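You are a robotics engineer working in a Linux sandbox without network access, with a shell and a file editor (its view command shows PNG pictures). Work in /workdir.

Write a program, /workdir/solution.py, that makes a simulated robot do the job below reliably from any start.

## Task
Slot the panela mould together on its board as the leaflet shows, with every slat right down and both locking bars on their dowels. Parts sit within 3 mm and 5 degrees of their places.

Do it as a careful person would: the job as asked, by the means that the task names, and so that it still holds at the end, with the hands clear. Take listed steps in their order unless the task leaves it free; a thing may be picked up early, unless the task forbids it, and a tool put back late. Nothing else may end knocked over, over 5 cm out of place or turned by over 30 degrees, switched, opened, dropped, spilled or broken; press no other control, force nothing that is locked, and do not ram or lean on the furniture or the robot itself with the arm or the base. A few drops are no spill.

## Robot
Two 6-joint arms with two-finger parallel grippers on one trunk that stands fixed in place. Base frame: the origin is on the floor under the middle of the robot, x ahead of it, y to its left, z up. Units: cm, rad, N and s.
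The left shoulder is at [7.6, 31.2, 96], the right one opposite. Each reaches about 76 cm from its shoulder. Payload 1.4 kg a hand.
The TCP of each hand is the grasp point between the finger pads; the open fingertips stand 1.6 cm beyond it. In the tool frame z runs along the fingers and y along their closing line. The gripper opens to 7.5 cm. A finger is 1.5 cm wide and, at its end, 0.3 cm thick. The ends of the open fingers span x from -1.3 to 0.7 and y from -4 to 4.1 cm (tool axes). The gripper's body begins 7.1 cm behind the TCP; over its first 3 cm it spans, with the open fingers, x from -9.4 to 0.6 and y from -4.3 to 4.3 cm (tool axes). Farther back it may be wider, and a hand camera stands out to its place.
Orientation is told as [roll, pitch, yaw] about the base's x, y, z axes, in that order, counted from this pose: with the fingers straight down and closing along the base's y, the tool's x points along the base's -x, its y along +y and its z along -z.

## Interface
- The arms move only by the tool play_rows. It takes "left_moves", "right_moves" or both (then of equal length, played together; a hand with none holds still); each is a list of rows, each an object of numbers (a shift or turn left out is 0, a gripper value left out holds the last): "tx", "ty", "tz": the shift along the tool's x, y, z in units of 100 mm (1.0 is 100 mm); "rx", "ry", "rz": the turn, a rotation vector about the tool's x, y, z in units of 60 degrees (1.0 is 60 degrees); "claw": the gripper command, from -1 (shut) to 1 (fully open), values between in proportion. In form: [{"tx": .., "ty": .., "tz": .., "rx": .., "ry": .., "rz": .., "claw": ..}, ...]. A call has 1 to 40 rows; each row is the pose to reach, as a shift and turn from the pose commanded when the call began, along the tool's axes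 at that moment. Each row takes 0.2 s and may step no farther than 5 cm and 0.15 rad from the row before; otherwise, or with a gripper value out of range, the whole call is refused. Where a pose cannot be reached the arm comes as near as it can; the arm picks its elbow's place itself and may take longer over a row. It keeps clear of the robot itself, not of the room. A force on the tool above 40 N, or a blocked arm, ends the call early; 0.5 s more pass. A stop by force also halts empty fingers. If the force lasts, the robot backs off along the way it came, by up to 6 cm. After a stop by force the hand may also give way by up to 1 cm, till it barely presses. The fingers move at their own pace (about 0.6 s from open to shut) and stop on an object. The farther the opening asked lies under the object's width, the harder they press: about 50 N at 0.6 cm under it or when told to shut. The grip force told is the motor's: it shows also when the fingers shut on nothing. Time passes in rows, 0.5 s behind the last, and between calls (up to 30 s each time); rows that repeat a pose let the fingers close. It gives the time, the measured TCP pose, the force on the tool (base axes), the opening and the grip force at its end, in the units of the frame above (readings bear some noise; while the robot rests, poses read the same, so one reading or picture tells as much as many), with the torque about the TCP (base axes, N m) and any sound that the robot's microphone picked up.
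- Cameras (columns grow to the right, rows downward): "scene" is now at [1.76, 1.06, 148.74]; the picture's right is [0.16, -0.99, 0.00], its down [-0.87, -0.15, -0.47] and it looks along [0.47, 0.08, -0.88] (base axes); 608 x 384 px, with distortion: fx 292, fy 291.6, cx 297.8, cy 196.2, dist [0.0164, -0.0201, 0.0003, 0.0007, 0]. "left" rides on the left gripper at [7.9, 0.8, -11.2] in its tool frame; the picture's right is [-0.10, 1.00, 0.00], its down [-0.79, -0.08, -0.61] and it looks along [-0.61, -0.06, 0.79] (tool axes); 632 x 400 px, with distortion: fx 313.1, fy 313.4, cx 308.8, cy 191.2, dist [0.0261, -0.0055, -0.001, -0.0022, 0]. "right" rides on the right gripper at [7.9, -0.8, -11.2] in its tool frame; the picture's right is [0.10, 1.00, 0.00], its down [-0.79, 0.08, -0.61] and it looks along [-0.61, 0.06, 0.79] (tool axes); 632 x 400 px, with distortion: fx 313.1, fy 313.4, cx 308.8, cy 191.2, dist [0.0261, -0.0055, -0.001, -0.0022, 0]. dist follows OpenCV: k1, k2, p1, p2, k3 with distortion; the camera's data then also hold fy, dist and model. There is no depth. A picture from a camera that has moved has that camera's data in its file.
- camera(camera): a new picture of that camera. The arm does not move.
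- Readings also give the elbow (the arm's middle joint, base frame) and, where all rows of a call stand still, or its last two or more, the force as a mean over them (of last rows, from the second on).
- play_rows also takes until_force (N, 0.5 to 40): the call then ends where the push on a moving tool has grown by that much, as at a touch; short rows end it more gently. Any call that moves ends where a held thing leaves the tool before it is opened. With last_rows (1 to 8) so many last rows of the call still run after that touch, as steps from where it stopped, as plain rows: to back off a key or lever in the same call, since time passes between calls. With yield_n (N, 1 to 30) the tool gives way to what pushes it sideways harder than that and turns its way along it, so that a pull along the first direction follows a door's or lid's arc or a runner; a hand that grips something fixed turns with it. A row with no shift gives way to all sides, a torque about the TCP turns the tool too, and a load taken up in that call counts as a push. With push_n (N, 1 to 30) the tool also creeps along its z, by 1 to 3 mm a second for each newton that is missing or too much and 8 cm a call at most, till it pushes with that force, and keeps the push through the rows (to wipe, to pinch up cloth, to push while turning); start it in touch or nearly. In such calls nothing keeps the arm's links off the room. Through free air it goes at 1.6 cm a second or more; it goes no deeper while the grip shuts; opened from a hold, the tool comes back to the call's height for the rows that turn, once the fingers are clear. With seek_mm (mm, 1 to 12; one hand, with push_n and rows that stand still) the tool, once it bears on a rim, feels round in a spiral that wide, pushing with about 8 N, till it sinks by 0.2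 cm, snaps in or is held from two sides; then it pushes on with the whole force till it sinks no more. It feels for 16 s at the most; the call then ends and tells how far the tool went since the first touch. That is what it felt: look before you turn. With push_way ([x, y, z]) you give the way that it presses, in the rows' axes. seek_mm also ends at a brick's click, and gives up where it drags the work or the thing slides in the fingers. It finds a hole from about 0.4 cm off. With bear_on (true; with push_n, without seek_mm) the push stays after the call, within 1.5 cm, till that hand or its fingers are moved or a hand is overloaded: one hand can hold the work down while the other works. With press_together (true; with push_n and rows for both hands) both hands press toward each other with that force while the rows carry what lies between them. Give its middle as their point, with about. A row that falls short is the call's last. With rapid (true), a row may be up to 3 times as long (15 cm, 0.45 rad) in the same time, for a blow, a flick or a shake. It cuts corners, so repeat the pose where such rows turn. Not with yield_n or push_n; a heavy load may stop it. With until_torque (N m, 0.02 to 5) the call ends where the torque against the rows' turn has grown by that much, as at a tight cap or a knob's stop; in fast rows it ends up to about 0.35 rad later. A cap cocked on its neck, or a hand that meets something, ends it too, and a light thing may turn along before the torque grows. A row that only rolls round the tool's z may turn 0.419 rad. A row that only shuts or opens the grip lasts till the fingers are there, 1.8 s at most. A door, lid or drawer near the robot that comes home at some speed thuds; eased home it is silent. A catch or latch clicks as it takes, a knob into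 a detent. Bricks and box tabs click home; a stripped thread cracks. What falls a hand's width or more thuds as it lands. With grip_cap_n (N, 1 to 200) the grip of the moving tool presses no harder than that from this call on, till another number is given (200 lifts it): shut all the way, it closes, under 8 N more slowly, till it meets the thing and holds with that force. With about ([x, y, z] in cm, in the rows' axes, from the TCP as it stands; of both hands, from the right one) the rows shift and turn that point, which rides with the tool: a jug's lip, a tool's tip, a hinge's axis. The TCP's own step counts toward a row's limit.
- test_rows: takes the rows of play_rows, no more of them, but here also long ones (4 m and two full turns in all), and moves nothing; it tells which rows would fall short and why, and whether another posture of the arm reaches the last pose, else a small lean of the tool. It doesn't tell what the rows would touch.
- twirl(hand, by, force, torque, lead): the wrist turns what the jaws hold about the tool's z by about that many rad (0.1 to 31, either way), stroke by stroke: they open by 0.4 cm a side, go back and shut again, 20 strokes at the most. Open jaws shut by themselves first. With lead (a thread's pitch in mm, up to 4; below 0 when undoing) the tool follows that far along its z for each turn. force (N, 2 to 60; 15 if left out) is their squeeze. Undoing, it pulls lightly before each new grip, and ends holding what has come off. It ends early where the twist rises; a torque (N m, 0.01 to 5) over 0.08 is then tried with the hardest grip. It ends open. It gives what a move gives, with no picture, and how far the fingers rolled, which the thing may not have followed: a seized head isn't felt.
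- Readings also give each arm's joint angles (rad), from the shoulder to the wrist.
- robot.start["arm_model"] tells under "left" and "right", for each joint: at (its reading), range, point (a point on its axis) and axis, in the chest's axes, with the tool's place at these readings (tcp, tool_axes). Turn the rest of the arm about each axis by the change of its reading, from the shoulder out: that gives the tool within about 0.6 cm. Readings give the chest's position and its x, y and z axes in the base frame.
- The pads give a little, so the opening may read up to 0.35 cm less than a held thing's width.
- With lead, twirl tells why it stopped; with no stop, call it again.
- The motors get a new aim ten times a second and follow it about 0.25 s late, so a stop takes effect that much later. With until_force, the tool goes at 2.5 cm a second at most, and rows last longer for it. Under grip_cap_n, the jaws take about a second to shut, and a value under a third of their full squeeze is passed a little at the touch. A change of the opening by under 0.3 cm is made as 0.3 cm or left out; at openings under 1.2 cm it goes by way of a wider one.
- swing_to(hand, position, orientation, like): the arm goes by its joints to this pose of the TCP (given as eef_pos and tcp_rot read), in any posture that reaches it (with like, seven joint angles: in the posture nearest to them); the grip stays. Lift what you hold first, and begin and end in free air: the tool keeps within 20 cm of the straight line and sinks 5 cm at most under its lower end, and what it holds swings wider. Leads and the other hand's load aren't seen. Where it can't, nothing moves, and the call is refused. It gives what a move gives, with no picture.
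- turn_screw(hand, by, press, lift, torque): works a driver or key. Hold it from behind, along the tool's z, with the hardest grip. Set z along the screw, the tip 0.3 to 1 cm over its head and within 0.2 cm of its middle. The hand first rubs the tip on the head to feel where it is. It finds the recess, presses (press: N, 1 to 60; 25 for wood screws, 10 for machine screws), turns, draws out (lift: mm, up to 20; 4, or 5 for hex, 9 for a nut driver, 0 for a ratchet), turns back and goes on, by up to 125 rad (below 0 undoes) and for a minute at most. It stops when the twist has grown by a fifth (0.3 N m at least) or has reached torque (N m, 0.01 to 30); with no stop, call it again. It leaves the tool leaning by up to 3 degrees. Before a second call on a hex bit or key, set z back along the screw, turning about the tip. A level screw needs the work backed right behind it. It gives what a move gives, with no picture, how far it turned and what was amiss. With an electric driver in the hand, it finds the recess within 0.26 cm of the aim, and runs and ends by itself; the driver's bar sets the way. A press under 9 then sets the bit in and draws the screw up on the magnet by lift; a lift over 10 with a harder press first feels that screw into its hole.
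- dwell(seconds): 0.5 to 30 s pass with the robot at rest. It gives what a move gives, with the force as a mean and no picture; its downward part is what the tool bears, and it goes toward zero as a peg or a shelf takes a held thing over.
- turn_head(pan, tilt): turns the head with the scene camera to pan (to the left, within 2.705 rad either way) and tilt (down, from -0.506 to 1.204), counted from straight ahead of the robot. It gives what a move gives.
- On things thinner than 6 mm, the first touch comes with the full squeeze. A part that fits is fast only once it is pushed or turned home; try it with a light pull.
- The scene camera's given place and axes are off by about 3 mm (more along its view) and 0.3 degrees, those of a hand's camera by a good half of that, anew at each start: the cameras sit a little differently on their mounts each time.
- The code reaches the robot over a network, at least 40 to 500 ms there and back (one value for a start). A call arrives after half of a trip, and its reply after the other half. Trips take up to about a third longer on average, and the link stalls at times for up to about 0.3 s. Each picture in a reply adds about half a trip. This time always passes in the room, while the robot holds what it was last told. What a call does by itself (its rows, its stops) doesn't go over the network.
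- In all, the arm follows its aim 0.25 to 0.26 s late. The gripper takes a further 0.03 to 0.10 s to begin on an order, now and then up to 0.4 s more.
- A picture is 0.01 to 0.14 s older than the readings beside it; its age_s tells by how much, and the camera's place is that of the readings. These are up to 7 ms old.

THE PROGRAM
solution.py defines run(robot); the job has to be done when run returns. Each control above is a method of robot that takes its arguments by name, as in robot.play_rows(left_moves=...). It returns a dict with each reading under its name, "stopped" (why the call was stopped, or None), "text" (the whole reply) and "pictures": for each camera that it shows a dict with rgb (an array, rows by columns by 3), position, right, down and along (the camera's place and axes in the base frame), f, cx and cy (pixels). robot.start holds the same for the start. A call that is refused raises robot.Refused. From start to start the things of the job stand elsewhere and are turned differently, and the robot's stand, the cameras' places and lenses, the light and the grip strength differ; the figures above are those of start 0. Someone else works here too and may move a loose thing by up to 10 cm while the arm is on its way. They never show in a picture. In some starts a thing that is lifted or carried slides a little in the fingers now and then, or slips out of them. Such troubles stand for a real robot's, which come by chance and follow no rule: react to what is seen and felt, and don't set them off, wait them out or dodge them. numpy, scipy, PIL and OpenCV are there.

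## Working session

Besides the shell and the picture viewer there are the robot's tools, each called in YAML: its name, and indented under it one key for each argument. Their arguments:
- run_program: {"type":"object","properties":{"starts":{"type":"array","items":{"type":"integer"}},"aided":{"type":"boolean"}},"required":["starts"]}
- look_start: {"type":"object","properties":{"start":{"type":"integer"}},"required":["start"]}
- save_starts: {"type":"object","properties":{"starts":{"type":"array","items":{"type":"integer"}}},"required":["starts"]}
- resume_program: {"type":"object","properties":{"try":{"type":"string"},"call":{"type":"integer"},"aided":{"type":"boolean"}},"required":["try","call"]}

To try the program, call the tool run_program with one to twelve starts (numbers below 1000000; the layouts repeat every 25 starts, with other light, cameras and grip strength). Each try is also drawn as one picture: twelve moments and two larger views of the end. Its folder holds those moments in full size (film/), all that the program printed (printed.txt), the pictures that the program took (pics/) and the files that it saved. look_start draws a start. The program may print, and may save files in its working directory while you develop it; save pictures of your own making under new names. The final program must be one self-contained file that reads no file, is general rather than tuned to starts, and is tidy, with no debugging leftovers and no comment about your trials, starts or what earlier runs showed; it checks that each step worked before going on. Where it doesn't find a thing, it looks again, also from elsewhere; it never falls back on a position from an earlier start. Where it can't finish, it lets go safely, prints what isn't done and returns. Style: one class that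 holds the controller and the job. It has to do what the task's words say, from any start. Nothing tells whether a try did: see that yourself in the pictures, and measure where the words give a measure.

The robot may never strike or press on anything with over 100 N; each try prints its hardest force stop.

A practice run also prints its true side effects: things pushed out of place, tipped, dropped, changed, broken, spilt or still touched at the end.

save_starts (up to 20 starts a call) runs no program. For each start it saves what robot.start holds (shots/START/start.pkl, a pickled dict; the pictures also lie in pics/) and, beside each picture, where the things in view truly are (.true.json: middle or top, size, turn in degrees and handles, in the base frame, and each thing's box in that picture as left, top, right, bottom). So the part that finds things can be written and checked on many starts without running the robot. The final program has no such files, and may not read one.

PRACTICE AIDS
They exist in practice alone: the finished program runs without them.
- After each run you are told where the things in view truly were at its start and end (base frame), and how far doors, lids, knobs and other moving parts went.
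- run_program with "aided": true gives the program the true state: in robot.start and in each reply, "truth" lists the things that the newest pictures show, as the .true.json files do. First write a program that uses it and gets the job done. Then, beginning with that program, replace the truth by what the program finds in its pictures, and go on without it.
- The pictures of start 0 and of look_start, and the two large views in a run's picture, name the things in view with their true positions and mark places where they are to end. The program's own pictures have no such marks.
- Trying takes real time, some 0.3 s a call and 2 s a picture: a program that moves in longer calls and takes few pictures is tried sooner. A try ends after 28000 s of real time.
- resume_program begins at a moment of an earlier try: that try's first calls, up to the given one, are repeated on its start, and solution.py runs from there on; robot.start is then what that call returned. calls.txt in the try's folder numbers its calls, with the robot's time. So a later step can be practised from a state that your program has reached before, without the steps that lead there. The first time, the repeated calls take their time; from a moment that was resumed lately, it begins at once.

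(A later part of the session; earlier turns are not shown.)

run_program:
  starts: [100018,110022,120120,130221,140323,150424,160513,170619,180712,190811,200917,211008]

```text
start 100018: the program ran to its end; ended at 730 s after 460 calls; force stops 0; side effects: none; picture: runs/017_start100018/film.png
truly, at the start (base frame, cm): mould board middle [57.0, 7.5, 78.4], turned -91.0 degrees; long slat middle [54.7, 39.0, 77.3], turned -6.0 degrees; long slat middle [54.2, 34.5, 77.3], turned -6.0 degrees; long slat middle [53.7, 30.0, 77.3], turned -6.0 degrees; cross slat middle [49.5, -12.5, 77.3], turned -2.0 degrees; cross slat middle [49.4, -17.0, 77.3], turned -2.0 degrees; cross slat middle [49.3, -21.5, 77.3], turned -2.0 degrees; cross slat middle [49.1, -26.0, 77.3], turned -2.0 degrees; cross slat middle [49.0, -30.5, 77.3], turned -2.0 degrees; locking bar middle [55.6, 47.9, 76.8], turned -6.0 degrees; locking bar middle [55.2, 43.5, 76.8], turned -6.0 degrees; long slat rack middle [54.7, 39.0, 75.4], turned -96.0 degrees; cross slat rack middle [49.3, -21.5, 75.4], turned -92.0 degrees
truly, at the end (base frame, cm): mould board middle [57.0, 7.5, 78.4], turned -91.0 degrees; long slat middle [63.2, 7.5, 78.3], turned -91.0 degrees; long slat middle [57.0, 7.5, 78.3], turned -91.0 degrees; long slat middle [50.8, 7.6, 78.3], turned -91.0 degrees; cross slat middle [57.2, 18.3, 78.3], turned -1.0 degrees; cross slat middle [57.0, 12.9, 78.3], turned -1.0 degrees; cross slat middle [57.0, 7.5, 78.3], turned 0.0 degrees; cross slat middle [56.9, 2.1, 78.3], turned 0.0 degrees; cross slat middle [56.8, -3.2, 78.3], turned 0.0 degrees; locking bar middle [57.2, 20.6, 81.0], turned -1.0 degrees; locking bar middle [56.9, -5.7, 81.0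], turned -1.0 degrees; long slat rack middle [54.7, 39.0, 75.4], turned -96.0 degrees; cross slat rack middle [49.3, -21.5, 75.4], turned -92.0 degrees

start 110022: the program ran to its end; ended at 769 s after 501 calls; force stops 0; side effects: none; picture: runs/017_start110022/film.png
truly, at the start (base frame, cm): mould board middle [58.1, 7.4, 78.4], turned -91.0 degrees; long slat middle [52.7, 40.7, 77.3], turned 5.0 degrees; long slat middle [53.0, 36.2, 77.3], turned 5.0 degrees; long slat middle [53.4, 31.7, 77.3], turned 5.0 degrees; cross slat middle [49.8, -17.4, 77.3], turned 16.0 degrees; cross slat middle [51.0, -21.7, 77.3], turned 16.0 degrees; cross slat middle [52.2, -26.0, 77.3], turned 16.0 degrees; cross slat middle [53.5, -30.4, 77.3], turned 16.0 degrees; cross slat middle [54.7, -34.7, 77.3], turned 16.0 degrees; locking bar middle [51.9, 49.6, 76.8], turned 5.0 degrees; locking bar middle [52.3, 45.2, 76.8], turned 5.0 degrees; long slat rack middle [52.7, 40.7, 75.4], turned -85.0 degrees; cross slat rack middle [52.2, -26.0, 75.4], turned -74.0 degrees
truly, at the end (base frame, cm): mould board middle [58.1, 7.4, 78.4], turned -91.0 degrees; long slat middle [64.2, 7.4, 78.3], turned -91.0 degrees; long slat middle [58.0, 7.5, 78.3], turned -91.0 degrees; long slat middle [51.8, 7.6, 78.3], turned -91.0 degrees; cross slat middle [58.2, 18.3, 78.3], turned -1.0 degrees; cross slat middle [58.2, 12.9, 78.3], turned -1.0 degrees; cross slat middle [58.0, 7.5, 78.3], turned -1.0 degrees; cross slat middle [57.9, 2.1, 78.3], turned -1.0 degrees; cross slat middle [57.9, -3.3, 78.3], turned -1.0 degrees; locking bar middle [58.2, 20.5, 81.0], turned -1.0 degrees; locking bar middle [57.9, -5.7, 81.0], turned 0.0 degrees; long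 slat rack middle [52.7, 40.7, 75.4], turned -85.0 degrees; cross slat rack middle [52.2, -26.0, 75.4], turned -74.0 degrees

start 120120: the program ran to its end; ended at 700 s after 505 calls; force stops 0; side effects: none; picture: runs/017_start120120/film.png
truly, at the start (base frame, cm): mould board middle [52.3, 7.0, 78.4], turned -87.0 degrees; long slat middle [57.0, 39.1, 77.3], turned 0.0 degrees; long slat middle [56.9, 34.6, 77.3], turned 0.0 degrees; long slat middle [56.9, 30.1, 77.3], turned 0.0 degrees; cross slat middle [54.3, -15.9, 77.3], turned -11.0 degrees; cross slat middle [53.5, -20.3, 77.3], turned -11.0 degrees; cross slat middle [52.7, -24.7, 77.3], turned -11.0 degrees; cross slat middle [51.8, -29.2, 77.3], turned -11.0 degrees; cross slat middle [51.0, -33.6, 77.3], turned -11.0 degrees; locking bar middle [57.0, 48.1, 76.8], turned 0.0 degrees; locking bar middle [57.0, 43.6, 76.8], turned 0.0 degrees; long slat rack middle [57.0, 39.1, 75.4], turned -90.0 degrees; cross slat rack middle [52.7, -24.7, 75.4], turned -101.0 degrees
truly, at the end (base frame, cm): mould board middle [52.3, 7.0, 78.4], turned -87.0 degrees; long slat middle [58.5, 7.4, 78.3], turned -87.0 degrees; long slat middle [52.3, 7.1, 78.3], turned -87.0 degrees; long slat middle [46.1, 6.8, 78.3], turned -87.0 degrees; cross slat middle [51.8, 17.8, 78.3], turned 3.0 degrees; cross slat middle [52.1, 12.4, 78.3], turned 3.0 degrees; cross slat middle [52.3, 7.1, 78.3], turned 3.0 degrees; cross slat middle [52.6, 1.7, 78.3], turned 3.0 degrees; cross slat middle [52.9, -3.7, 78.3], turned 3.0 degrees; locking bar middle [51.7, 20.1, 81.0], turned 3.0 degrees; locking bar middle [53.0, -6.1, 81.0], turned 3.0 degrees; long slat rack middle [57.0,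 39.1, 75.4], turned -90.0 degrees; cross slat rack middle [52.7, -24.8, 75.4], turned -101.0 degrees

start 130221: the program ran to its end; ended at 760 s after 530 calls; force stops 0; side effects: none; picture: runs/017_start130221/film.png
truly, at the start (base frame, cm): mould board middle [56.9, 8.5, 78.4], turned -91.0 degrees; long slat middle [51.6, 39.0, 77.3], turned 1.0 degrees; long slat middle [51.6, 34.5, 77.3], turned 1.0 degrees; long slat middle [51.7, 30.0, 77.3], turned 1.0 degrees; cross slat middle [49.7, -15.1, 77.3], turned 14.0 degrees; cross slat middle [50.8, -19.4, 77.3], turned 14.0 degrees; cross slat middle [51.9, -23.8, 77.3], turned 14.0 degrees; cross slat middle [53.1, -28.1, 77.3], turned 14.0 degrees; cross slat middle [54.2, -32.5, 77.3], turned 14.0 degrees; locking bar middle [51.4, 48.0, 76.8], turned 1.0 degrees; locking bar middle [51.5, 43.5, 76.8], turned 1.0 degrees; long slat rack middle [51.6, 39.0, 75.4], turned -89.0 degrees; cross slat rack middle [51.9, -23.8, 75.4], turned -76.0 degrees
truly, at the end (base frame, cm): mould board middle [56.9, 8.5, 78.4], turned -91.0 degrees; long slat middle [63.1, 8.5, 78.3], turned -90.0 degrees; long slat middle [56.9, 8.6, 78.3], turned -90.0 degrees; long slat middle [50.7, 8.6, 78.3], turned -90.0 degrees; cross slat middle [57.0, 19.3, 78.3], turned 0.0 degrees; cross slat middle [57.0, 13.9, 78.3], turned 0.0 degrees; cross slat middle [56.9, 8.6, 78.3], turned 0.0 degrees; cross slat middle [56.9, 3.2, 78.3], turned -1.0 degrees; cross slat middle [56.9, -2.2, 78.3], turned 0.0 degrees; locking bar middle [57.1, 21.6, 81.0], turned -1.0 degrees; locking bar middle [56.9, -4.6, 81.0], turned 0.0 degrees; long slat rack middle [51.6, 39.0, 75.4], turned -89.0 degrees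; cross slat rack middle [51.9, -23.8, 75.4], turned -76.0 degrees

start 140323: the program ran to its end; ended at 746 s after 509 calls; force stops 0; side effects: none; picture: runs/017_start140323/film.png
truly, at the start (base frame, cm): mould board middle [54.5, 7.6, 78.4], turned -92.0 degrees; long slat middle [54.6, 39.8, 77.3], turned 15.0 degrees; long slat middle [55.8, 35.5, 77.3], turned 15.0 degrees; long slat middle [57.0, 31.2, 77.3], turned 15.0 degrees; cross slat middle [55.6, -15.6, 77.3], turned -12.0 degrees; cross slat middle [54.7, -20.0, 77.3], turned -12.0 degrees; cross slat middle [53.8, -24.4, 77.3], turned -12.0 degrees; cross slat middle [52.9, -28.8, 77.3], turned -12.0 degrees; cross slat middle [52.0, -33.2, 77.3], turned -12.0 degrees; locking bar middle [52.2, 48.5, 76.8], turned 15.0 degrees; locking bar middle [53.4, 44.2, 76.8], turned 15.0 degrees; long slat rack middle [54.6, 39.8, 75.4], turned -75.0 degrees; cross slat rack middle [53.8, -24.4, 75.4], turned -102.0 degrees
truly, at the end (base frame, cm): mould board middle [54.5, 7.5, 78.4], turned -92.0 degrees; long slat middle [60.7, 7.4, 78.3], turned -92.0 degrees; long slat middle [54.5, 7.5, 78.3], turned -92.0 degrees; long slat middle [48.3, 7.7, 78.3], turned 88.0 degrees; cross slat middle [54.9, 18.3, 78.3], turned -2.0 degrees; cross slat middle [54.7, 12.9, 78.3], turned -2.0 degrees; cross slat middle [54.5, 7.5, 78.3], turned -2.0 degrees; cross slat middle [54.4, 2.1, 78.3], turned -2.0 degrees; cross slat middle [54.1, -3.2, 78.3], turned -2.0 degrees; locking bar middle [55.0, 20.6, 81.0], turned -2.0 degrees; locking bar middle [54.1, -5.6, 81.0], turned -2.0 degrees; long slat rack middle [54.6, 39.8, 75.4], turned -74.0 degrees; cross slat rack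 middle [53.8, -24.5, 75.4], turned -102.0 degrees

start 150424: the program ran to its end; ended at 743 s after 485 calls; force stops 0; side effects: none; picture: runs/017_start150424/film.png
truly, at the start (base frame, cm): mould board middle [58.7, 8.8, 78.4], turned -94.0 degrees; long slat middle [53.1, 39.4, 77.3], turned -5.0 degrees; long slat middle [52.7, 34.9, 77.3], turned -5.0 degrees; long slat middle [52.4, 30.4, 77.3], turned -5.0 degrees; cross slat middle [52.7, -14.9, 77.3], turned 16.0 degrees; cross slat middle [54.0, -19.2, 77.3], turned 16.0 degrees; cross slat middle [55.2, -23.5, 77.3], turned 16.0 degrees; cross slat middle [56.5, -27.8, 77.3], turned 16.0 degrees; cross slat middle [57.8, -32.1, 77.3], turned 16.0 degrees; locking bar middle [53.9, 48.4, 76.8], turned -5.0 degrees; locking bar middle [53.5, 43.9, 76.8], turned -5.0 degrees; long slat rack middle [53.1, 39.4, 75.4], turned -95.0 degrees; cross slat rack middle [55.2, -23.5, 75.4], turned -74.0 degrees
truly, at the end (base frame, cm): mould board middle [58.7, 8.8, 78.4], turned -94.0 degrees; long slat middle [64.8, 8.4, 78.3], turned -94.0 degrees; long slat middle [58.6, 8.9, 78.3], turned -94.0 degrees; long slat middle [52.5, 9.3, 78.3], turned -94.0 degrees; cross slat middle [59.5, 19.6, 78.3], turned -4.0 degrees; cross slat middle [59.1, 14.2, 78.3], turned -4.0 degrees; cross slat middle [58.6, 8.8, 78.3], turned -4.0 degrees; cross slat middle [58.2, 3.5, 78.3], turned -4.0 degrees; cross slat middle [57.8, -1.8, 78.3], turned -4.0 degrees; locking bar middle [59.6, 21.9, 81.0], turned -4.0 degrees; locking bar middle [57.7, -4.3, 81.0], turned -4.0 degrees; long slat rack middle [53.1, 39.4, 75.4], turned -95.0 degrees; cross slat rack middle [55.2, -23.5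, 75.4], turned -74.0 degrees

start 160513: the program ran to its end; ended at 737 s after 492 calls; force stops 0; side effects: none; picture: runs/017_start160513/film.png
truly, at the start (base frame, cm): mould board middle [55.8, 7.6, 78.4], turned -90.0 degrees; long slat middle [52.5, 37.1, 77.3], turned -3.0 degrees; long slat middle [52.3, 32.6, 77.3], turned -3.0 degrees; long slat middle [52.1, 28.1, 77.3], turned -3.0 degrees; cross slat middle [58.0, -16.1, 77.3], turned -20.0 degrees; cross slat middle [56.4, -20.3, 77.3], turned -20.0 degrees; cross slat middle [54.9, -24.5, 77.3], turned -20.0 degrees; cross slat middle [53.3, -28.7, 77.3], turned -20.0 degrees; cross slat middle [51.8, -33.0, 77.3], turned -20.0 degrees; locking bar middle [52.9, 46.1, 76.8], turned -3.0 degrees; locking bar middle [52.7, 41.6, 76.8], turned -3.0 degrees; long slat rack middle [52.5, 37.1, 75.4], turned -93.0 degrees; cross slat rack middle [54.9, -24.5, 75.4], turned -110.0 degrees
truly, at the end (base frame, cm): mould board middle [55.8, 7.6, 78.4], turned -90.0 degrees; long slat middle [61.9, 7.7, 78.3], turned -90.0 degrees; long slat middle [55.8, 7.6, 78.3], turned -90.0 degrees; long slat middle [49.5, 7.6, 78.3], turned -90.0 degrees; cross slat middle [55.8, 18.4, 78.3], turned 0.0 degrees; cross slat middle [55.7, 13.0, 78.3], turned 0.0 degrees; cross slat middle [55.7, 7.6, 78.3], turned 0.0 degrees; cross slat middle [55.7, 2.2, 78.3], turned 0.0 degrees; cross slat middle [55.7, -3.1, 78.3], turned 0.0 degrees; locking bar middle [55.8, 20.7, 81.0], turned 0.0 degrees; locking bar middle [55.8, -5.5, 81.0], turned 0.0 degrees; long slat rack middle [52.5, 37.1, 75.4], turned -93.0 degrees; cross slat rack middle [54.9, -24.5, 75.4], turned -110.0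 degrees

start 170619: the program ran to its end; ended at 916 s after 515 calls; force stops 0; side effects: none; picture: runs/017_start170619/film.png
truly, at the start (base frame, cm): mould board middle [58.5, 7.2, 78.4], turned -91.0 degrees; long slat middle [54.5, 40.8, 77.3], turned 9.0 degrees; long slat middle [55.2, 36.3, 77.3], turned 9.0 degrees; long slat middle [55.9, 31.9, 77.3], turned 9.0 degrees; cross slat middle [51.9, -15.6, 77.3], turned 3.0 degrees; cross slat middle [52.1, -20.1, 77.3], turned 3.0 degrees; cross slat middle [52.4, -24.6, 77.3], turned 3.0 degrees; cross slat middle [52.6, -29.1, 77.3], turned 3.0 degrees; cross slat middle [52.9, -33.5, 77.3], turned 3.0 degrees; locking bar middle [53.1, 49.7, 76.8], turned 9.0 degrees; locking bar middle [53.8, 45.2, 76.8], turned 9.0 degrees; long slat rack middle [54.5, 40.8, 75.4], turned -81.0 degrees; cross slat rack middle [52.4, -24.6, 75.4], turned -87.0 degrees
truly, at the end (base frame, cm): mould board middle [58.5, 7.2, 78.4], turned -91.0 degrees; long slat middle [64.7, 7.2, 78.3], turned -91.0 degrees; long slat middle [58.5, 7.3, 78.3], turned -91.0 degrees; long slat middle [52.3, 7.4, 78.3], turned -91.0 degrees; cross slat middle [58.7, 18.1, 78.3], turned -1.0 degrees; cross slat middle [58.6, 12.7, 78.3], turned -1.0 degrees; cross slat middle [58.5, 7.3, 78.3], turned -1.0 degrees; cross slat middle [58.4, 1.9, 78.3], turned -1.0 degrees; cross slat middle [58.3, -3.5, 78.3], turned -1.0 degrees; locking bar middle [58.8, 20.3, 81.0], turned -1.0 degrees; locking bar middle [58.3, -5.8, 81.0], turned -1.0 degrees; long slat rack middle [54.5, 40.8, 75.4], turned -81.0 degrees; cross slat rack middle [52.4, -24.6, 75.4], turned -87.0 degrees

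start 180712: the program ran to its end; ended at 777 s after 516 calls; force stops 0; side effects: none; picture: runs/017_start180712/film.png
truly, at the start (base frame, cm): mould board middle [55.2, 7.7, 78.4], turned -87.0 degrees; long slat middle [52.9, 37.2, 77.3], turned 1.0 degrees; long slat middle [52.9, 32.7, 77.3], turned 1.0 degrees; long slat middle [53.0, 28.2, 77.3], turned 1.0 degrees; cross slat middle [54.8, -16.0, 77.3], turned -2.0 degrees; cross slat middle [54.6, -20.5, 77.3], turned -2.0 degrees; cross slat middle [54.5, -25.0, 77.3], turned -2.0 degrees; cross slat middle [54.3, -29.5, 77.3], turned -2.0 degrees; cross slat middle [54.2, -33.9, 77.3], turned -2.0 degrees; locking bar middle [52.8, 46.2, 76.8], turned 1.0 degrees; locking bar middle [52.8, 41.7, 76.8], turned 1.0 degrees; long slat rack middle [52.9, 37.2, 75.4], turned -89.0 degrees; cross slat rack middle [54.5, -25.0, 75.4], turned -92.0 degrees
truly, at the end (base frame, cm): mould board middle [55.2, 7.7, 78.4], turned -87.0 degrees; long slat middle [61.3, 8.0, 78.3], turned -88.0 degrees; long slat middle [55.2, 7.7, 78.3], turned -88.0 degrees; long slat middle [49.0, 7.4, 78.3], turned -88.0 degrees; cross slat middle [54.7, 18.4, 78.3], turned 3.0 degrees; cross slat middle [55.0, 13.1, 78.3], turned 3.0 degrees; cross slat middle [55.1, 7.7, 78.3], turned 3.0 degrees; cross slat middle [55.4, 2.3, 78.3], turned 3.0 degrees; cross slat middle [55.6, -3.1, 78.3], turned 3.0 degrees; locking bar middle [54.6, 20.8, 81.0], turned 2.0 degrees; locking bar middle [55.7, -5.5, 81.0], turned 3.0 degrees; long slat rack middle [52.9, 37.2, 75.4], turned -89.0 degrees; cross slat rack middle [54.5, -25.1, 75.4], turned -92.0 degrees

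start 190811: the program ran to its end; ended at 661 s after 441 calls; force stops 0; side effects: none; picture: runs/017_start190811/film.png
truly, at the start (base frame, cm): mould board middle [58.9, 7.1, 78.4], turned -86.0 degrees; long slat middle [52.7, 41.8, 77.3], turned -5.0 degrees; long slat middle [52.4, 37.4, 77.3], turned -5.0 degrees; long slat middle [52.0, 32.9, 77.3], turned -5.0 degrees; cross slat middle [49.0, -15.0, 77.3], turned 6.0 degrees; cross slat middle [49.5, -19.5, 77.3], turned 6.0 degrees; cross slat middle [50.0, -24.0, 77.3], turned 6.0 degrees; cross slat middle [50.5, -28.4, 77.3], turned 6.0 degrees; cross slat middle [51.0, -32.9, 77.3], turned 6.0 degrees; locking bar middle [53.5, 50.8, 76.8], turned -5.0 degrees; locking bar middle [53.1, 46.3, 76.8], turned -5.0 degrees; long slat rack middle [52.7, 41.8, 75.4], turned -95.0 degrees; cross slat rack middle [50.0, -24.0, 75.4], turned -84.0 degrees
truly, at the end (base frame, cm): mould board middle [58.9, 7.1, 78.4], turned -86.0 degrees; long slat middle [65.0, 7.5, 78.3], turned -86.0 degrees; long slat middle [58.8, 7.1, 78.3], turned -86.0 degrees; long slat middle [52.6, 6.7, 78.3], turned -86.0 degrees; cross slat middle [58.2, 17.9, 78.3], turned 4.0 degrees; cross slat middle [58.5, 12.5, 78.3], turned 4.0 degrees; cross slat middle [58.8, 7.1, 78.3], turned 4.0 degrees; cross slat middle [59.1, 1.8, 78.3], turned 4.0 degrees; cross slat middle [59.5, -3.7, 78.3], turned 4.0 degrees; locking bar middle [58.0, 20.1, 81.0], turned 4.0 degrees; locking bar middle [59.8, -5.9, 81.0], turned 4.0 degrees; long slat rack middle [52.7, 41.8, 75.4], turned -95.0 degrees; cross slat rack middle [50.0, -24.0, 75.4], turned -84.0 degrees

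start 200917: the program ran to its end; ended at 725 s after 472 calls; force stops 0; side effects: none; picture: runs/017_start200917/film.png
truly, at the start (base frame, cm): mould board middle [57.2, 7.1, 78.4], turned -92.0 degrees; long slat middle [53.0, 36.8, 77.3], turned -1.0 degrees; long slat middle [52.8, 32.3, 77.3], turned -1.0 degrees; long slat middle [52.7, 27.8, 77.3], turned -1.0 degrees; cross slat middle [57.9, -15.8, 77.3], turned -11.0 degrees; cross slat middle [57.1, -20.2, 77.3], turned -11.0 degrees; cross slat middle [56.3, -24.7, 77.3], turned -11.0 degrees; cross slat middle [55.5, -29.1, 77.3], turned -11.0 degrees; cross slat middle [54.6, -33.5, 77.3], turned -11.0 degrees; locking bar middle [53.2, 45.8, 76.8], turned -1.0 degrees; locking bar middle [53.1, 41.3, 76.8], turned -1.0 degrees; long slat rack middle [53.0, 36.8, 75.4], turned -91.0 degrees; cross slat rack middle [56.3, -24.7, 75.4], turned -101.0 degrees
truly, at the end (base frame, cm): mould board middle [57.2, 7.1, 78.4], turned -92.0 degrees; long slat middle [63.4, 6.9, 78.3], turned -92.0 degrees; long slat middle [57.1, 7.1, 78.3], turned -92.0 degrees; long slat middle [50.9, 7.3, 78.3], turned -92.0 degrees; cross slat middle [57.5, 17.9, 78.3], turned -2.0 degrees; cross slat middle [57.4, 12.5, 78.3], turned -2.0 degrees; cross slat middle [57.2, 7.1, 78.3], turned -2.0 degrees; cross slat middle [57.0, 1.7, 78.3], turned -2.0 degrees; cross slat middle [56.8, -3.6, 78.3], turned -2.0 degrees; locking bar middle [57.7, 20.1, 81.0], turned -2.0 degrees; locking bar middle [56.7, -6.1, 81.0], turned -2.0 degrees; long slat rack middle [53.0, 36.8, 75.4], turned -91.0 degrees; cross slat rack middle [56.3, -24.7, 75.4], turned -101.0 degrees

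start 211008: the program ran to its end; ended at 590 s after 411 calls; force stops 0; side effects: none; picture: runs/017_start211008/film.png
truly, at the start (base frame, cm): mould board middle [51.9, 2.1, 78.4], turned -92.0 degrees; long slat middle [58.1, 35.6, 77.3], turned 5.0 degrees; long slat middle [58.6, 31.2, 77.3], turned 5.0 degrees; long slat middle [59.0, 26.7, 77.3], turned 5.0 degrees; cross slat middle [53.9, -17.8, 77.3], turned 1.0 degrees; cross slat middle [54.0, -22.3, 77.3], turned 1.0 degrees; cross slat middle [54.0, -26.8, 77.3], turned 1.0 degrees; cross slat middle [54.1, -31.3, 77.3], turned 1.0 degrees; cross slat middle [54.1, -35.8, 77.3], turned 1.0 degrees; locking bar middle [57.3, 44.6, 76.8], turned 5.0 degrees; locking bar middle [57.7, 40.1, 76.8], turned 5.0 degrees; cross slat rack middle [54.0, -26.8, 75.4], turned -89.0 degrees; long slat rack middle [58.1, 35.6, 75.4], turned -85.0 degrees
truly, at the end (base frame, cm): mould board middle [51.9, 2.1, 78.4], turned -92.0 degrees; long slat middle [58.0, 2.0, 78.3], turned -92.0 degrees; long slat middle [51.8, 2.1, 78.3], turned 88.0 degrees; long slat middle [45.6, 2.3, 78.3], turned 88.0 degrees; cross slat middle [52.2, 13.0, 78.3], turned -2.0 degrees; cross slat middle [52.1, 7.6, 78.3], turned -2.0 degrees; cross slat middle [51.9, 2.2, 78.3], turned -2.0 degrees; cross slat middle [51.6, -3.2, 78.3], turned -2.0 degrees; cross slat middle [51.4, -8.7, 78.3], turned -2.0 degrees; locking bar middle [52.3, 15.2, 81.0], turned -2.0 degrees; locking bar middle [51.4, -11.0, 81.0], turned -2.0 degrees; long slat rack middle [58.1, 35.6, 75.4], turned -85.0 degrees; cross slat rack middle [54.0, -26.8, 75.4], turned -89.0 degrees
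```

```bash
cd /workdir && cmp solution.py dev/final_v6.py && echo same; for d in runs/017_*; do echo "== $d"; cat $d/printed.txt; done; ls runs/017_start100018 | head -20; ls runs/017_start100018/film | head -30
```

```text
same
== runs/017_start100018
== runs/017_start110022
== runs/017_start120120
== runs/017_start130221
== runs/017_start140323
== runs/017_start150424
== runs/017_start160513
== runs/017_start170619
== runs/017_start180712
== runs/017_start190811
== runs/017_start200917
== runs/017_start211008
calls.txt
film
film.png
pics
printed.txt
solution.py
00_0s.png
01_32s.png
02_69s.png
03_95s.png
04_120s.png
05_170s.png
06_210s.png
07_311s.png
08_388s.png
09_489s.png
10_678s.png
11_730s.png
```

View /workdir/runs/017_start170619/film.png

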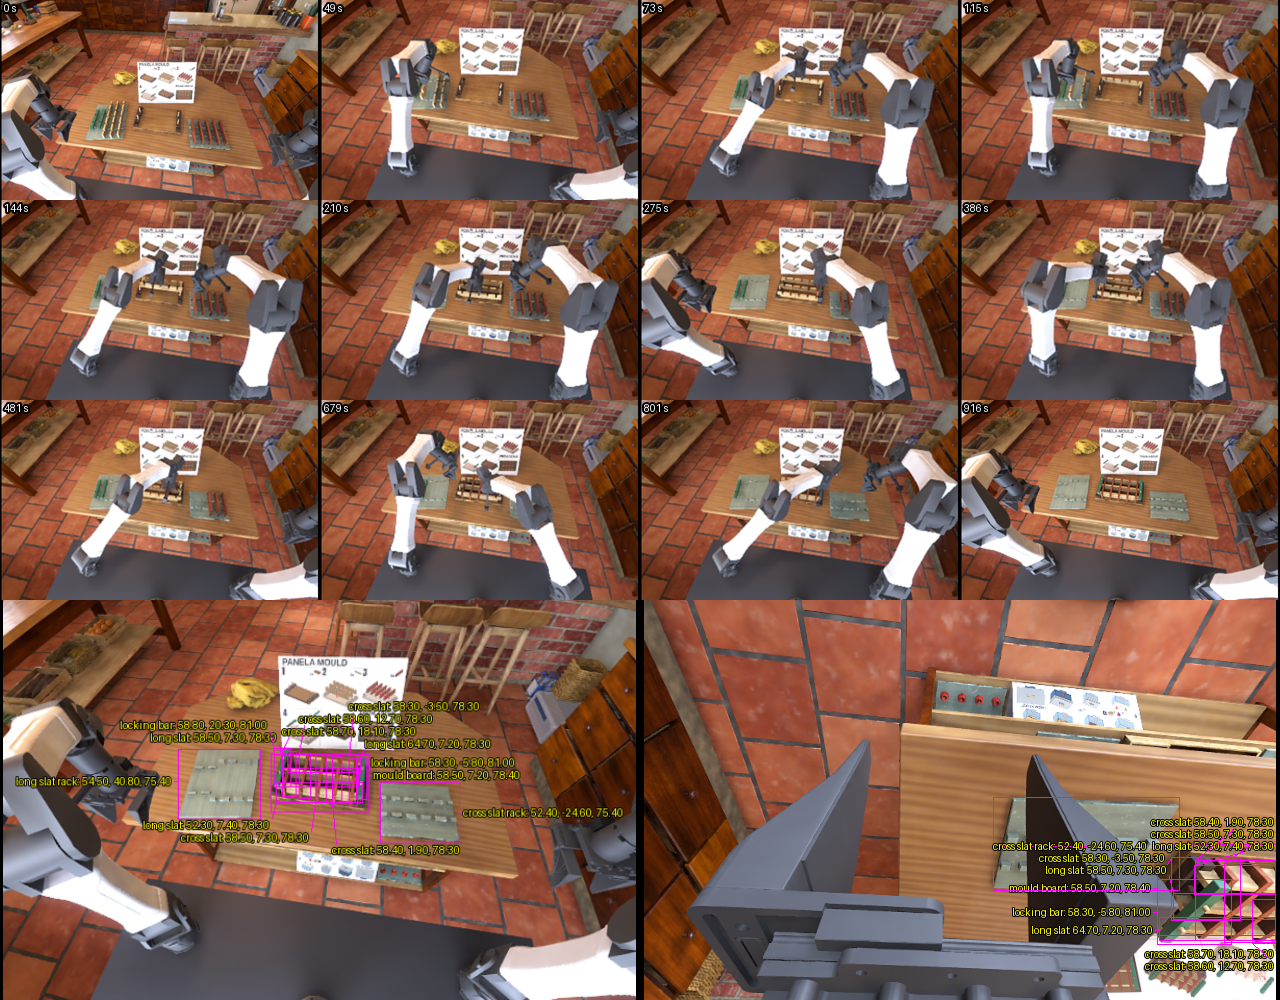

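```bash
cd /workdir && cat > /tmp/m17.py <<'P'
import numpy as np
# board (x,y,turn); 3 long; 5 cross; 2 bars, each x,y,z,turn: copied from the run's true end states
D={
100018:"57.0 7.5 -91|63.2 7.5 78.3 -91;57.0 7.5 78.3 -91;50.8 7.6 78.3 -91;57.2 18.3 78.3 -1;57.0 12.9 78.3 -1;57.0 7.5 78.3 0;56.9 2.1 78.3 0;56.8 -3.2 78.3 0;57.2 20.6 81.0 -1;56.9 -5.7 81.0 -1",
110022:"58.1 7.4 -91|64.2 7.4 78.3 -91;58.0 7.5 78.3 -91;51.8 7.6 78.3 -91;58.2 18.3 78.3 -1;58.2 12.9 78.3 -1;58.0 7.5 78.3 -1;57.9 2.1 78.3 -1;57.9 -3.3 78.3 -1;58.2 20.5 81.0 -1;57.9 -5.7 81.0 0",
120120:"52.3 7.0 -87|58.5 7.4 78.3 -87;52.3 7.1 78.3 -87;46.1 6.8 78.3 -87;51.8 17.8 78.3 3;52.1 12.4 78.3 3;52.3 7.1 78.3 3;52.6 1.7 78.3 3;52.9 -3.7 78.3 3;51.7 20.1 81.0 3;53.0 -6.1 81.0 3",
130221:"56.9 8.5 -91|63.1 8.5 78.3 -90;56.9 8.6 78.3 -90;50.7 8.6 78.3 -90;57.0 19.3 78.3 0;57.0 13.9 78.3 0;56.9 8.6 78.3 0;56.9 3.2 78.3 -1;56.9 -2.2 78.3 0;57.1 21.6 81.0 -1;56.9 -4.6 81.0 0",
140323:"54.5 7.5 -92|60.7 7.4 78.3 -92;54.5 7.5 78.3 -92;48.3 7.7 78.3 88;54.9 18.3 78.3 -2;54.7 12.9 78.3 -2;54.5 7.5 78.3 -2;54.4 2.1 78.3 -2;54.1 -3.2 78.3 -2;55.0 20.6 81.0 -2;54.1 -5.6 81.0 -2",
150424:"58.7 8.8 -94|64.8 8.4 78.3 -94;58.6 8.9 78.3 -94;52.5 9.3 78.3 -94;59.5 19.6 78.3 -4;59.1 14.2 78.3 -4;58.6 8.8 78.3 -4;58.2 3.5 78.3 -4;57.8 -1.8 78.3 -4;59.6 21.9 81.0 -4;57.7 -4.3 81.0 -4",
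160513:"55.8 7.6 -90|61.9 7.7 78.3 -90;55.8 7.6 78.3 -90;49.5 7.6 78.3 -90;55.8 18.4 78.3 0;55.7 13.0 78.3 0;55.7 7.6 78.3 0;55.7 2.2 78.3 0;55.7 -3.1 78.3 0;55.8 20.7 81.0 0;55.8 -5.5 81.0 0",
170619:"58.5 7.2 -91|64.7 7.2 78.3 -91;58.5 7.3 78.3 -91;52.3 7.4 78.3 -91;58.7 18.1 78.3 -1;58.6 12.7 78.3 -1;58.5 7.3 78.3 -1;58.4 1.9 78.3 -1;58.3 -3.5 78.3 -1;58.8 20.3 81.0 -1;58.3 -5.8 81.0 -1",
180712:"55.2 7.7 -87|61.3 8.0 78.3 -88;55.2 7.7 78.3 -88;49.0 7.4 78.3 -88;54.7 18.4 78.3 3;55.0 13.1 78.3 3;55.1 7.7 78.3 3;55.4 2.3 78.3 3;55.6 -3.1 78.3 3;54.6 20.8 81.0 2;55.7 -5.5 81.0 3",
190811:"58.9 7.1 -86|65.0 7.5 78.3 -86;58.8 7.1 78.3 -86;52.6 6.7 78.3 -86;58.2 17.9 78.3 4;58.5 12.5 78.3 4;58.8 7.1 78.3 4;59.1 1.8 78.3 4;59.5 -3.7 78.3 4;58.0 20.1 81.0 4;59.8 -5.9 81.0 4",
200917:"57.2 7.1 -92|63.4 6.9 78.3 -92;57.1 7.1 78.3 -92;50.9 7.3 78.3 -92;57.5 17.9 78.3 -2;57.4 12.5 78.3 -2;57.2 7.1 78.3 -2;57.0 1.7 78.3 -2;56.8 -3.6 78.3 -2;57.7 20.1 81.0 -2;56.7 -6.1 81.0 -2",
211008:"51.9 2.1 -92|58.0 2.0 78.3 -92;51.8 2.1 78.3 88;45.6 2.3 78.3 88;52.2 13.0 78.3 -2;52.1 7.6 78.3 -2;51.9 2.2 78.3 -2;51.6 -3.2 78.3 -2;51.4 -8.7 78.3 -2;52.3 15.2 81.0 -2;51.4 -11.0 81.0 -2"}
seats=[(0,k*6.2,78.3,0) for k in (1,0,-1)]+[(k*5.4,0,78.3,90) for k in range(-2,3)]+[(-13.1,0,81,90),(13.1,0,81,90)]
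def report(D):
  for s,t in D.items():
    b,p=t.split('|'); bx,by,bt=map(float,b.split()); c,n=np.cos(np.radians(bt)),np.sin(np.radians(bt))
    e=[];a=[]
    for q,(sx,sy,sz,st) in zip(p.split(';'),seats):
        x,y,z,u=map(float,q.split())
        e.append(np.linalg.norm([x-bx-c*sx+n*sy,y-by-n*sx-c*sy,z-sz])); a.append(abs((u-bt-st+90)%180-90))
    print(s,'worst %.1f mm, %.0f deg'%(10*max(e),max(a)))
if __name__=='__main__': report(D)
P
python3 /tmp/m17.py; grep -il "stop\|left the\|slip" runs/017_*/calls.txt; head -5 runs/017_start100018/calls.txt | cut -c1-200
```

```text
100018 worst 1.6 mm, 1 deg
110022 worst 1.5 mm, 1 deg
120120 worst 1.2 mm, 0 deg
130221 worst 2.3 mm, 1 deg
140323 worst 1.2 mm, 0 deg
150424 worst 2.3 mm, 0 deg
160513 worst 1.4 mm, 0 deg
170619 worst 1.1 mm, 0 deg
180712 worst 2.2 mm, 1 deg
190811 worst 2.0 mm, 0 deg
200917 worst 1.2 mm, 0 deg
211008 worst 1.5 mm, 0 deg
1 0.9 s swing_to
2 2.4 s play_rows
3 3.7 s turn_head
4 3.9 s camera
5 15.5 s play_rows
```

run_program:
  starts: [22,213,1011,90017,83719]
  aided: true

```text
start 22: the program ran to its end; ended at 1001 s after 539 calls; force stops 0; side effects: none; picture: runs/018_start22/film.png
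truly, at the start (base frame, cm): mould board middle [58.1, 7.4, 78.4], turned -91.0 degrees; long slat middle [52.7, 40.7, 77.3], turned 5.0 degrees; long slat middle [53.0, 36.2, 77.3], turned 5.0 degrees; long slat middle [53.4, 31.7, 77.3], turned 5.0 degrees; cross slat middle [49.8, -17.4, 77.3], turned 16.0 degrees; cross slat middle [51.0, -21.7, 77.3], turned 16.0 degrees; cross slat middle [52.2, -26.0, 77.3], turned 16.0 degrees; cross slat middle [53.5, -30.4, 77.3], turned 16.0 degrees; cross slat middle [54.7, -34.7, 77.3], turned 16.0 degrees; locking bar middle [51.9, 49.6, 76.8], turned 5.0 degrees; locking bar middle [52.3, 45.2, 76.8], turned 5.0 degrees; cross slat rack middle [52.2, -26.0, 75.4], turned -74.0 degrees; long slat rack middle [52.7, 40.7, 75.4], turned -85.0 degrees
truly, at the end (base frame, cm): mould board middle [58.1, 7.4, 78.4], turned -91.0 degrees; long slat middle [64.3, 7.4, 78.3], turned -91.0 degrees; long slat middle [58.1, 7.4, 78.3], turned -91.0 degrees; long slat middle [51.9, 7.5, 78.3], turned -91.0 degrees; cross slat middle [58.3, 18.2, 78.3], turned -1.0 degrees; cross slat middle [58.2, 12.8, 78.3], turned -1.0 degrees; cross slat middle [58.2, 7.4, 78.3], turned -1.0 degrees; cross slat middle [58.0, 2.0, 78.3], turned 0.0 degrees; cross slat middle [58.0, -3.3, 78.3], turned -1.0 degrees; locking bar middle [58.3, 20.5, 81.0], turned -1.0 degrees; locking bar middle [58.0, -5.7, 81.0], turned -1.0 degrees; long slat rack middle [52.6, 40.7, 75.4], turned -85.0 degrees; cross slat rack middle [52.2, -26.0, 75.4], turned -74.0 degrees

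start 213: the program ran to its end; ended at 751 s after 480 calls; force stops 0; side effects: none; picture: runs/018_start213/film.png
truly, at the start (base frame, cm): mould board middle [55.8, 7.6, 78.4], turned -90.0 degrees; long slat middle [52.5, 37.1, 77.3], turned -3.0 degrees; long slat middle [52.3, 32.6, 77.3], turned -3.0 degrees; long slat middle [52.1, 28.1, 77.3], turned -3.0 degrees; cross slat middle [58.0, -16.1, 77.3], turned -20.0 degrees; cross slat middle [56.4, -20.3, 77.3], turned -20.0 degrees; cross slat middle [54.9, -24.5, 77.3], turned -20.0 degrees; cross slat middle [53.3, -28.7, 77.3], turned -20.0 degrees; cross slat middle [51.8, -33.0, 77.3], turned -20.0 degrees; locking bar middle [52.9, 46.1, 76.8], turned -3.0 degrees; locking bar middle [52.7, 41.6, 76.8], turned -3.0 degrees; long slat rack middle [52.5, 37.1, 75.4], turned -93.0 degrees; cross slat rack middle [54.9, -24.5, 75.4], turned -110.0 degrees
truly, at the end (base frame, cm): mould board middle [55.8, 7.6, 78.4], turned -90.0 degrees; long slat middle [61.9, 7.7, 78.3], turned -90.0 degrees; long slat middle [55.7, 7.7, 78.3], turned -90.0 degrees; long slat middle [49.5, 7.7, 78.3], turned -90.0 degrees; cross slat middle [55.8, 18.4, 78.3], turned 0.0 degrees; cross slat middle [55.8, 13.0, 78.3], turned 0.0 degrees; cross slat middle [55.8, 7.7, 78.3], turned 0.0 degrees; cross slat middle [55.7, 2.3, 78.3], turned 0.0 degrees; cross slat middle [55.8, -3.1, 78.3], turned 0.0 degrees; locking bar middle [55.8, 20.7, 81.0], turned 0.0 degrees; locking bar middle [55.8, -5.5, 81.0], turned 0.0 degrees; long slat rack middle [52.5, 37.1, 75.4], turned -93.0 degrees; cross slat rack middle [54.9, -24.5, 75.4], turned -110.0 degrees

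start 1011: the program ran to its end; ended at 845 s after 509 calls; force stops 0; side effects: none; picture: runs/018_start1011/film.png
truly, at the start (base frame, cm): mould board middle [58.9, 7.1, 78.4], turned -86.0 degrees; long slat middle [52.7, 41.9, 77.3], turned -5.0 degrees; long slat middle [52.4, 37.4, 77.3], turned -5.0 degrees; long slat middle [52.0, 32.9, 77.3], turned -5.0 degrees; cross slat middle [49.0, -15.0, 77.3], turned 6.0 degrees; cross slat middle [49.5, -19.5, 77.3], turned 6.0 degrees; cross slat middle [50.0, -23.9, 77.3], turned 6.0 degrees; cross slat middle [50.5, -28.4, 77.3], turned 6.0 degrees; cross slat middle [51.0, -32.9, 77.3], turned 6.0 degrees; locking bar middle [53.4, 50.8, 76.8], turned -5.0 degrees; locking bar middle [53.1, 46.3, 76.8], turned -5.0 degrees; long slat rack middle [52.7, 41.9, 75.4], turned -95.0 degrees; cross slat rack middle [50.0, -23.9, 75.4], turned -84.0 degrees
truly, at the end (base frame, cm): mould board middle [58.9, 7.1, 78.4], turned -86.0 degrees; long slat middle [65.1, 7.6, 78.3], turned -86.0 degrees; long slat middle [58.9, 7.2, 78.3], turned -86.0 degrees; long slat middle [52.7, 6.8, 78.3], turned -86.0 degrees; cross slat middle [58.2, 17.9, 78.3], turned 4.0 degrees; cross slat middle [58.6, 12.5, 78.3], turned 4.0 degrees; cross slat middle [58.9, 7.1, 78.3], turned 4.0 degrees; cross slat middle [59.2, 1.8, 78.3], turned 4.0 degrees; cross slat middle [59.7, -3.6, 78.3], turned 4.0 degrees; locking bar middle [58.1, 20.2, 81.0], turned 4.0 degrees; locking bar middle [59.8, -5.9, 81.0], turned 4.0 degrees; long slat rack middle [52.7, 41.9, 75.4], turned -95.0 degrees; cross slat rack middle [50.0, -23.9, 75.4], turned -84.0 degrees

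start 90017: the program ran to its end; ended at 807 s after 527 calls; force stops 0; side effects: none; picture: runs/018_start90017/film.png
truly, at the start (base frame, cm): mould board middle [57.2, 7.1, 78.4], turned -92.0 degrees; long slat middle [52.9, 36.8, 77.3], turned -1.0 degrees; long slat middle [52.8, 32.3, 77.3], turned -1.0 degrees; long slat middle [52.7, 27.8, 77.3], turned -1.0 degrees; cross slat middle [57.9, -15.8, 77.3], turned -11.0 degrees; cross slat middle [57.1, -20.2, 77.3], turned -11.0 degrees; cross slat middle [56.3, -24.6, 77.3], turned -11.0 degrees; cross slat middle [55.5, -29.1, 77.3], turned -11.0 degrees; cross slat middle [54.6, -33.5, 77.3], turned -11.0 degrees; locking bar middle [53.2, 45.8, 76.8], turned -1.0 degrees; locking bar middle [53.1, 41.3, 76.8], turned -1.0 degrees; long slat rack middle [52.9, 36.8, 75.4], turned -91.0 degrees; cross slat rack middle [56.3, -24.6, 75.4], turned -101.0 degrees
truly, at the end (base frame, cm): mould board middle [57.2, 7.1, 78.4], turned -92.0 degrees; long slat middle [63.3, 7.0, 78.3], turned -92.0 degrees; long slat middle [57.2, 7.1, 78.3], turned -92.0 degrees; long slat middle [50.9, 7.4, 78.3], turned -92.0 degrees; cross slat middle [57.5, 17.9, 78.3], turned -2.0 degrees; cross slat middle [57.4, 12.6, 78.3], turned -2.0 degrees; cross slat middle [57.2, 7.2, 78.3], turned -2.0 degrees; cross slat middle [57.0, 1.8, 78.3], turned -2.0 degrees; cross slat middle [56.8, -3.6, 78.3], turned -2.0 degrees; locking bar middle [57.6, 20.1, 81.0], turned -2.0 degrees; locking bar middle [56.8, -6.0, 81.0], turned -2.0 degrees; long slat rack middle [52.9, 36.8, 75.4], turned -91.0 degrees; cross slat rack middle [56.3, -24.6, 75.4], turned -101.0 degrees

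start 83719: the program ran to its end; ended at 987 s after 525 calls; force stops 0; side effects: none; picture: runs/018_start83719/film.png
truly, at the start (base frame, cm): mould board middle [58.5, 7.2, 78.4], turned -91.0 degrees; long slat middle [54.5, 40.8, 77.3], turned 9.0 degrees; long slat middle [55.2, 36.3, 77.3], turned 9.0 degrees; long slat middle [55.9, 31.9, 77.3], turned 9.0 degrees; cross slat middle [51.9, -15.6, 77.3], turned 3.0 degrees; cross slat middle [52.1, -20.1, 77.3], turned 3.0 degrees; cross slat middle [52.4, -24.6, 77.3], turned 3.0 degrees; cross slat middle [52.6, -29.1, 77.3], turned 3.0 degrees; cross slat middle [52.9, -33.5, 77.3], turned 3.0 degrees; locking bar middle [53.1, 49.7, 76.8], turned 9.0 degrees; locking bar middle [53.8, 45.2, 76.8], turned 9.0 degrees; long slat rack middle [54.5, 40.8, 75.4], turned -81.0 degrees; cross slat rack middle [52.4, -24.6, 75.4], turned -87.0 degrees
truly, at the end (base frame, cm): mould board middle [58.5, 7.2, 78.4], turned -91.0 degrees; long slat middle [64.7, 7.2, 78.3], turned -91.0 degrees; long slat middle [58.5, 7.3, 78.3], turned -91.0 degrees; long slat middle [52.3, 7.4, 78.3], turned -91.0 degrees; cross slat middle [58.7, 18.0, 78.3], turned -1.0 degrees; cross slat middle [58.6, 12.7, 78.3], turned -1.0 degrees; cross slat middle [58.6, 7.3, 78.3], turned -1.0 degrees; cross slat middle [58.5, 1.9, 78.3], turned -1.0 degrees; cross slat middle [58.3, -3.6, 78.3], turned -1.0 degrees; locking bar middle [58.8, 20.3, 81.0], turned -1.0 degrees; locking bar middle [58.4, -5.8, 81.0], turned -1.0 degrees; long slat rack middle [54.5, 40.8, 75.4], turned -81.0 degrees; cross slat rack middle [52.4, -24.6, 75.4], turned -87.0 degrees
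```

```bash
cd /workdir && for d in runs/018_*; do echo "== $d"; cat $d/printed.txt; done; cmp solution.py dev/final_v6.py && cmp solution.py runs/017_start211008/solution.py && echo "solution.py is the tested file"; grep -nE "truth|open\(|VERBOSE|pickle|imwrite|start [0-9]" solution.py; grep -c "^class " solution.py; grep -n "print(" solution.py
```

```text
== runs/018_start1011
== runs/018_start213
== runs/018_start22
== runs/018_start83719
== runs/018_start90017
solution.py is the tested file
1
1499:                print("Setback:", trouble)
1511:                    print("Setback:", trouble)
1514:                print(f"Not done: {missing} of {len(layer.seats)} {layer.name}s are not in place.")
```

View /workdir/runs/018_start22/film.png

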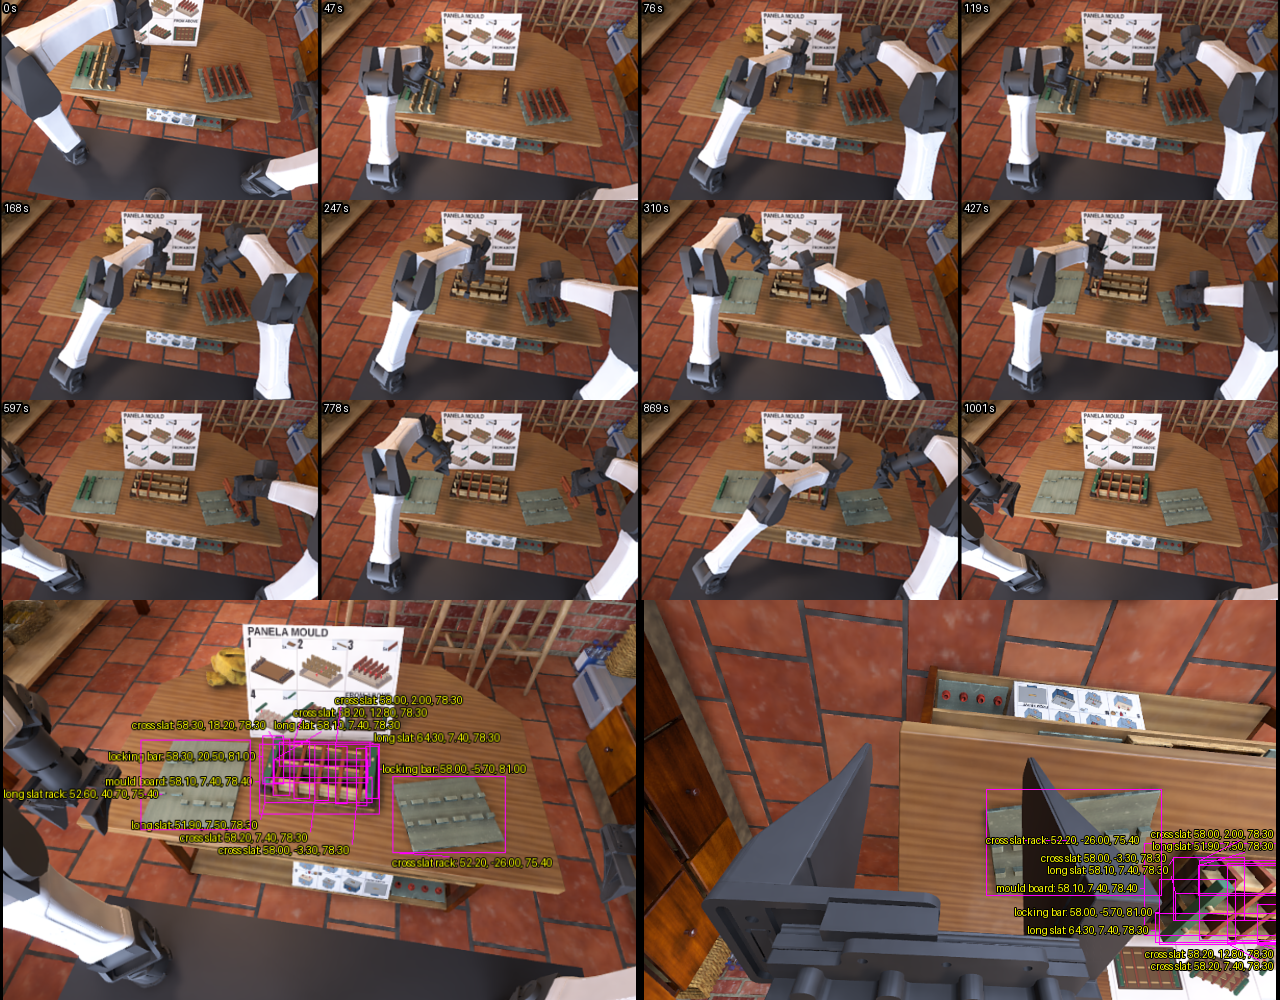

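```bash
cd /workdir && grep -H "Setback\|Not done" runs/01[2-8]_*/printed.txt | cut -c1-160; wc -c runs/018_*/printed.txt; for s in 22 213 1011 90017 83719; do for d in runs/01[3-8]_start$s; do echo "$d calls=$(wc -l < $d/calls.txt) turn_head=$(grep -c turn_head $d/calls.txt)"; done; done; for d in runs/017_*; do echo -n "$(grep -c turn_head $d/calls.txt) "; done
```

```text
runs/012_start41/printed.txt:Setback: a long slat slipped out of the fingers
runs/013_start213/printed.txt:Setback: a cross slat slipped out of the fingers
runs/014_start1011/printed.txt:Setback: a cross slat slipped out of the fingers
runs/014_start22/printed.txt:Setback: a long slat slipped out of the fingers
runs/014_start22/printed.txt:Setback: something is in the way of a cross slat
runs/014_start90017/printed.txt:Setback: a cross slat slipped out of the fingers
runs/015_start50412/printed.txt:Setback: a cross slat is not where it was
runs/015_start83719/printed.txt:Setback: a cross slat is not where it was
runs/015_start83719/printed.txt:Setback: a cross slat slipped out of the fingers
runs/016_start47/printed.txt:Setback: a cross slat slipped out of the fingers
0 runs/018_start1011/printed.txt
0 runs/018_start213/printed.txt
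0 runs/018_start22/printed.txt
0 runs/018_start83719/printed.txt
0 runs/018_start90017/printed.txt
0 total
runs/014_start22 calls=678 turn_head=3
runs/016_start22 calls=541 turn_head=1
runs/018_start22 calls=539 turn_head=1
runs/013_start213 calls=565 turn_head=2
runs/018_start213 calls=480 turn_head=1
runs/014_start1011 calls=487 turn_head=2
runs/018_start1011 calls=509 turn_head=1
runs/014_start90017 calls=579 turn_head=2
runs/018_start90017 calls=527 turn_head=1
runs/015_start83719 calls=581 turn_head=3
runs/016_start83719 calls=515 turn_head=1
runs/018_start83719 calls=525 turn_head=1
1 1 1 1 1 1 1 1 1 1 1 1 
```

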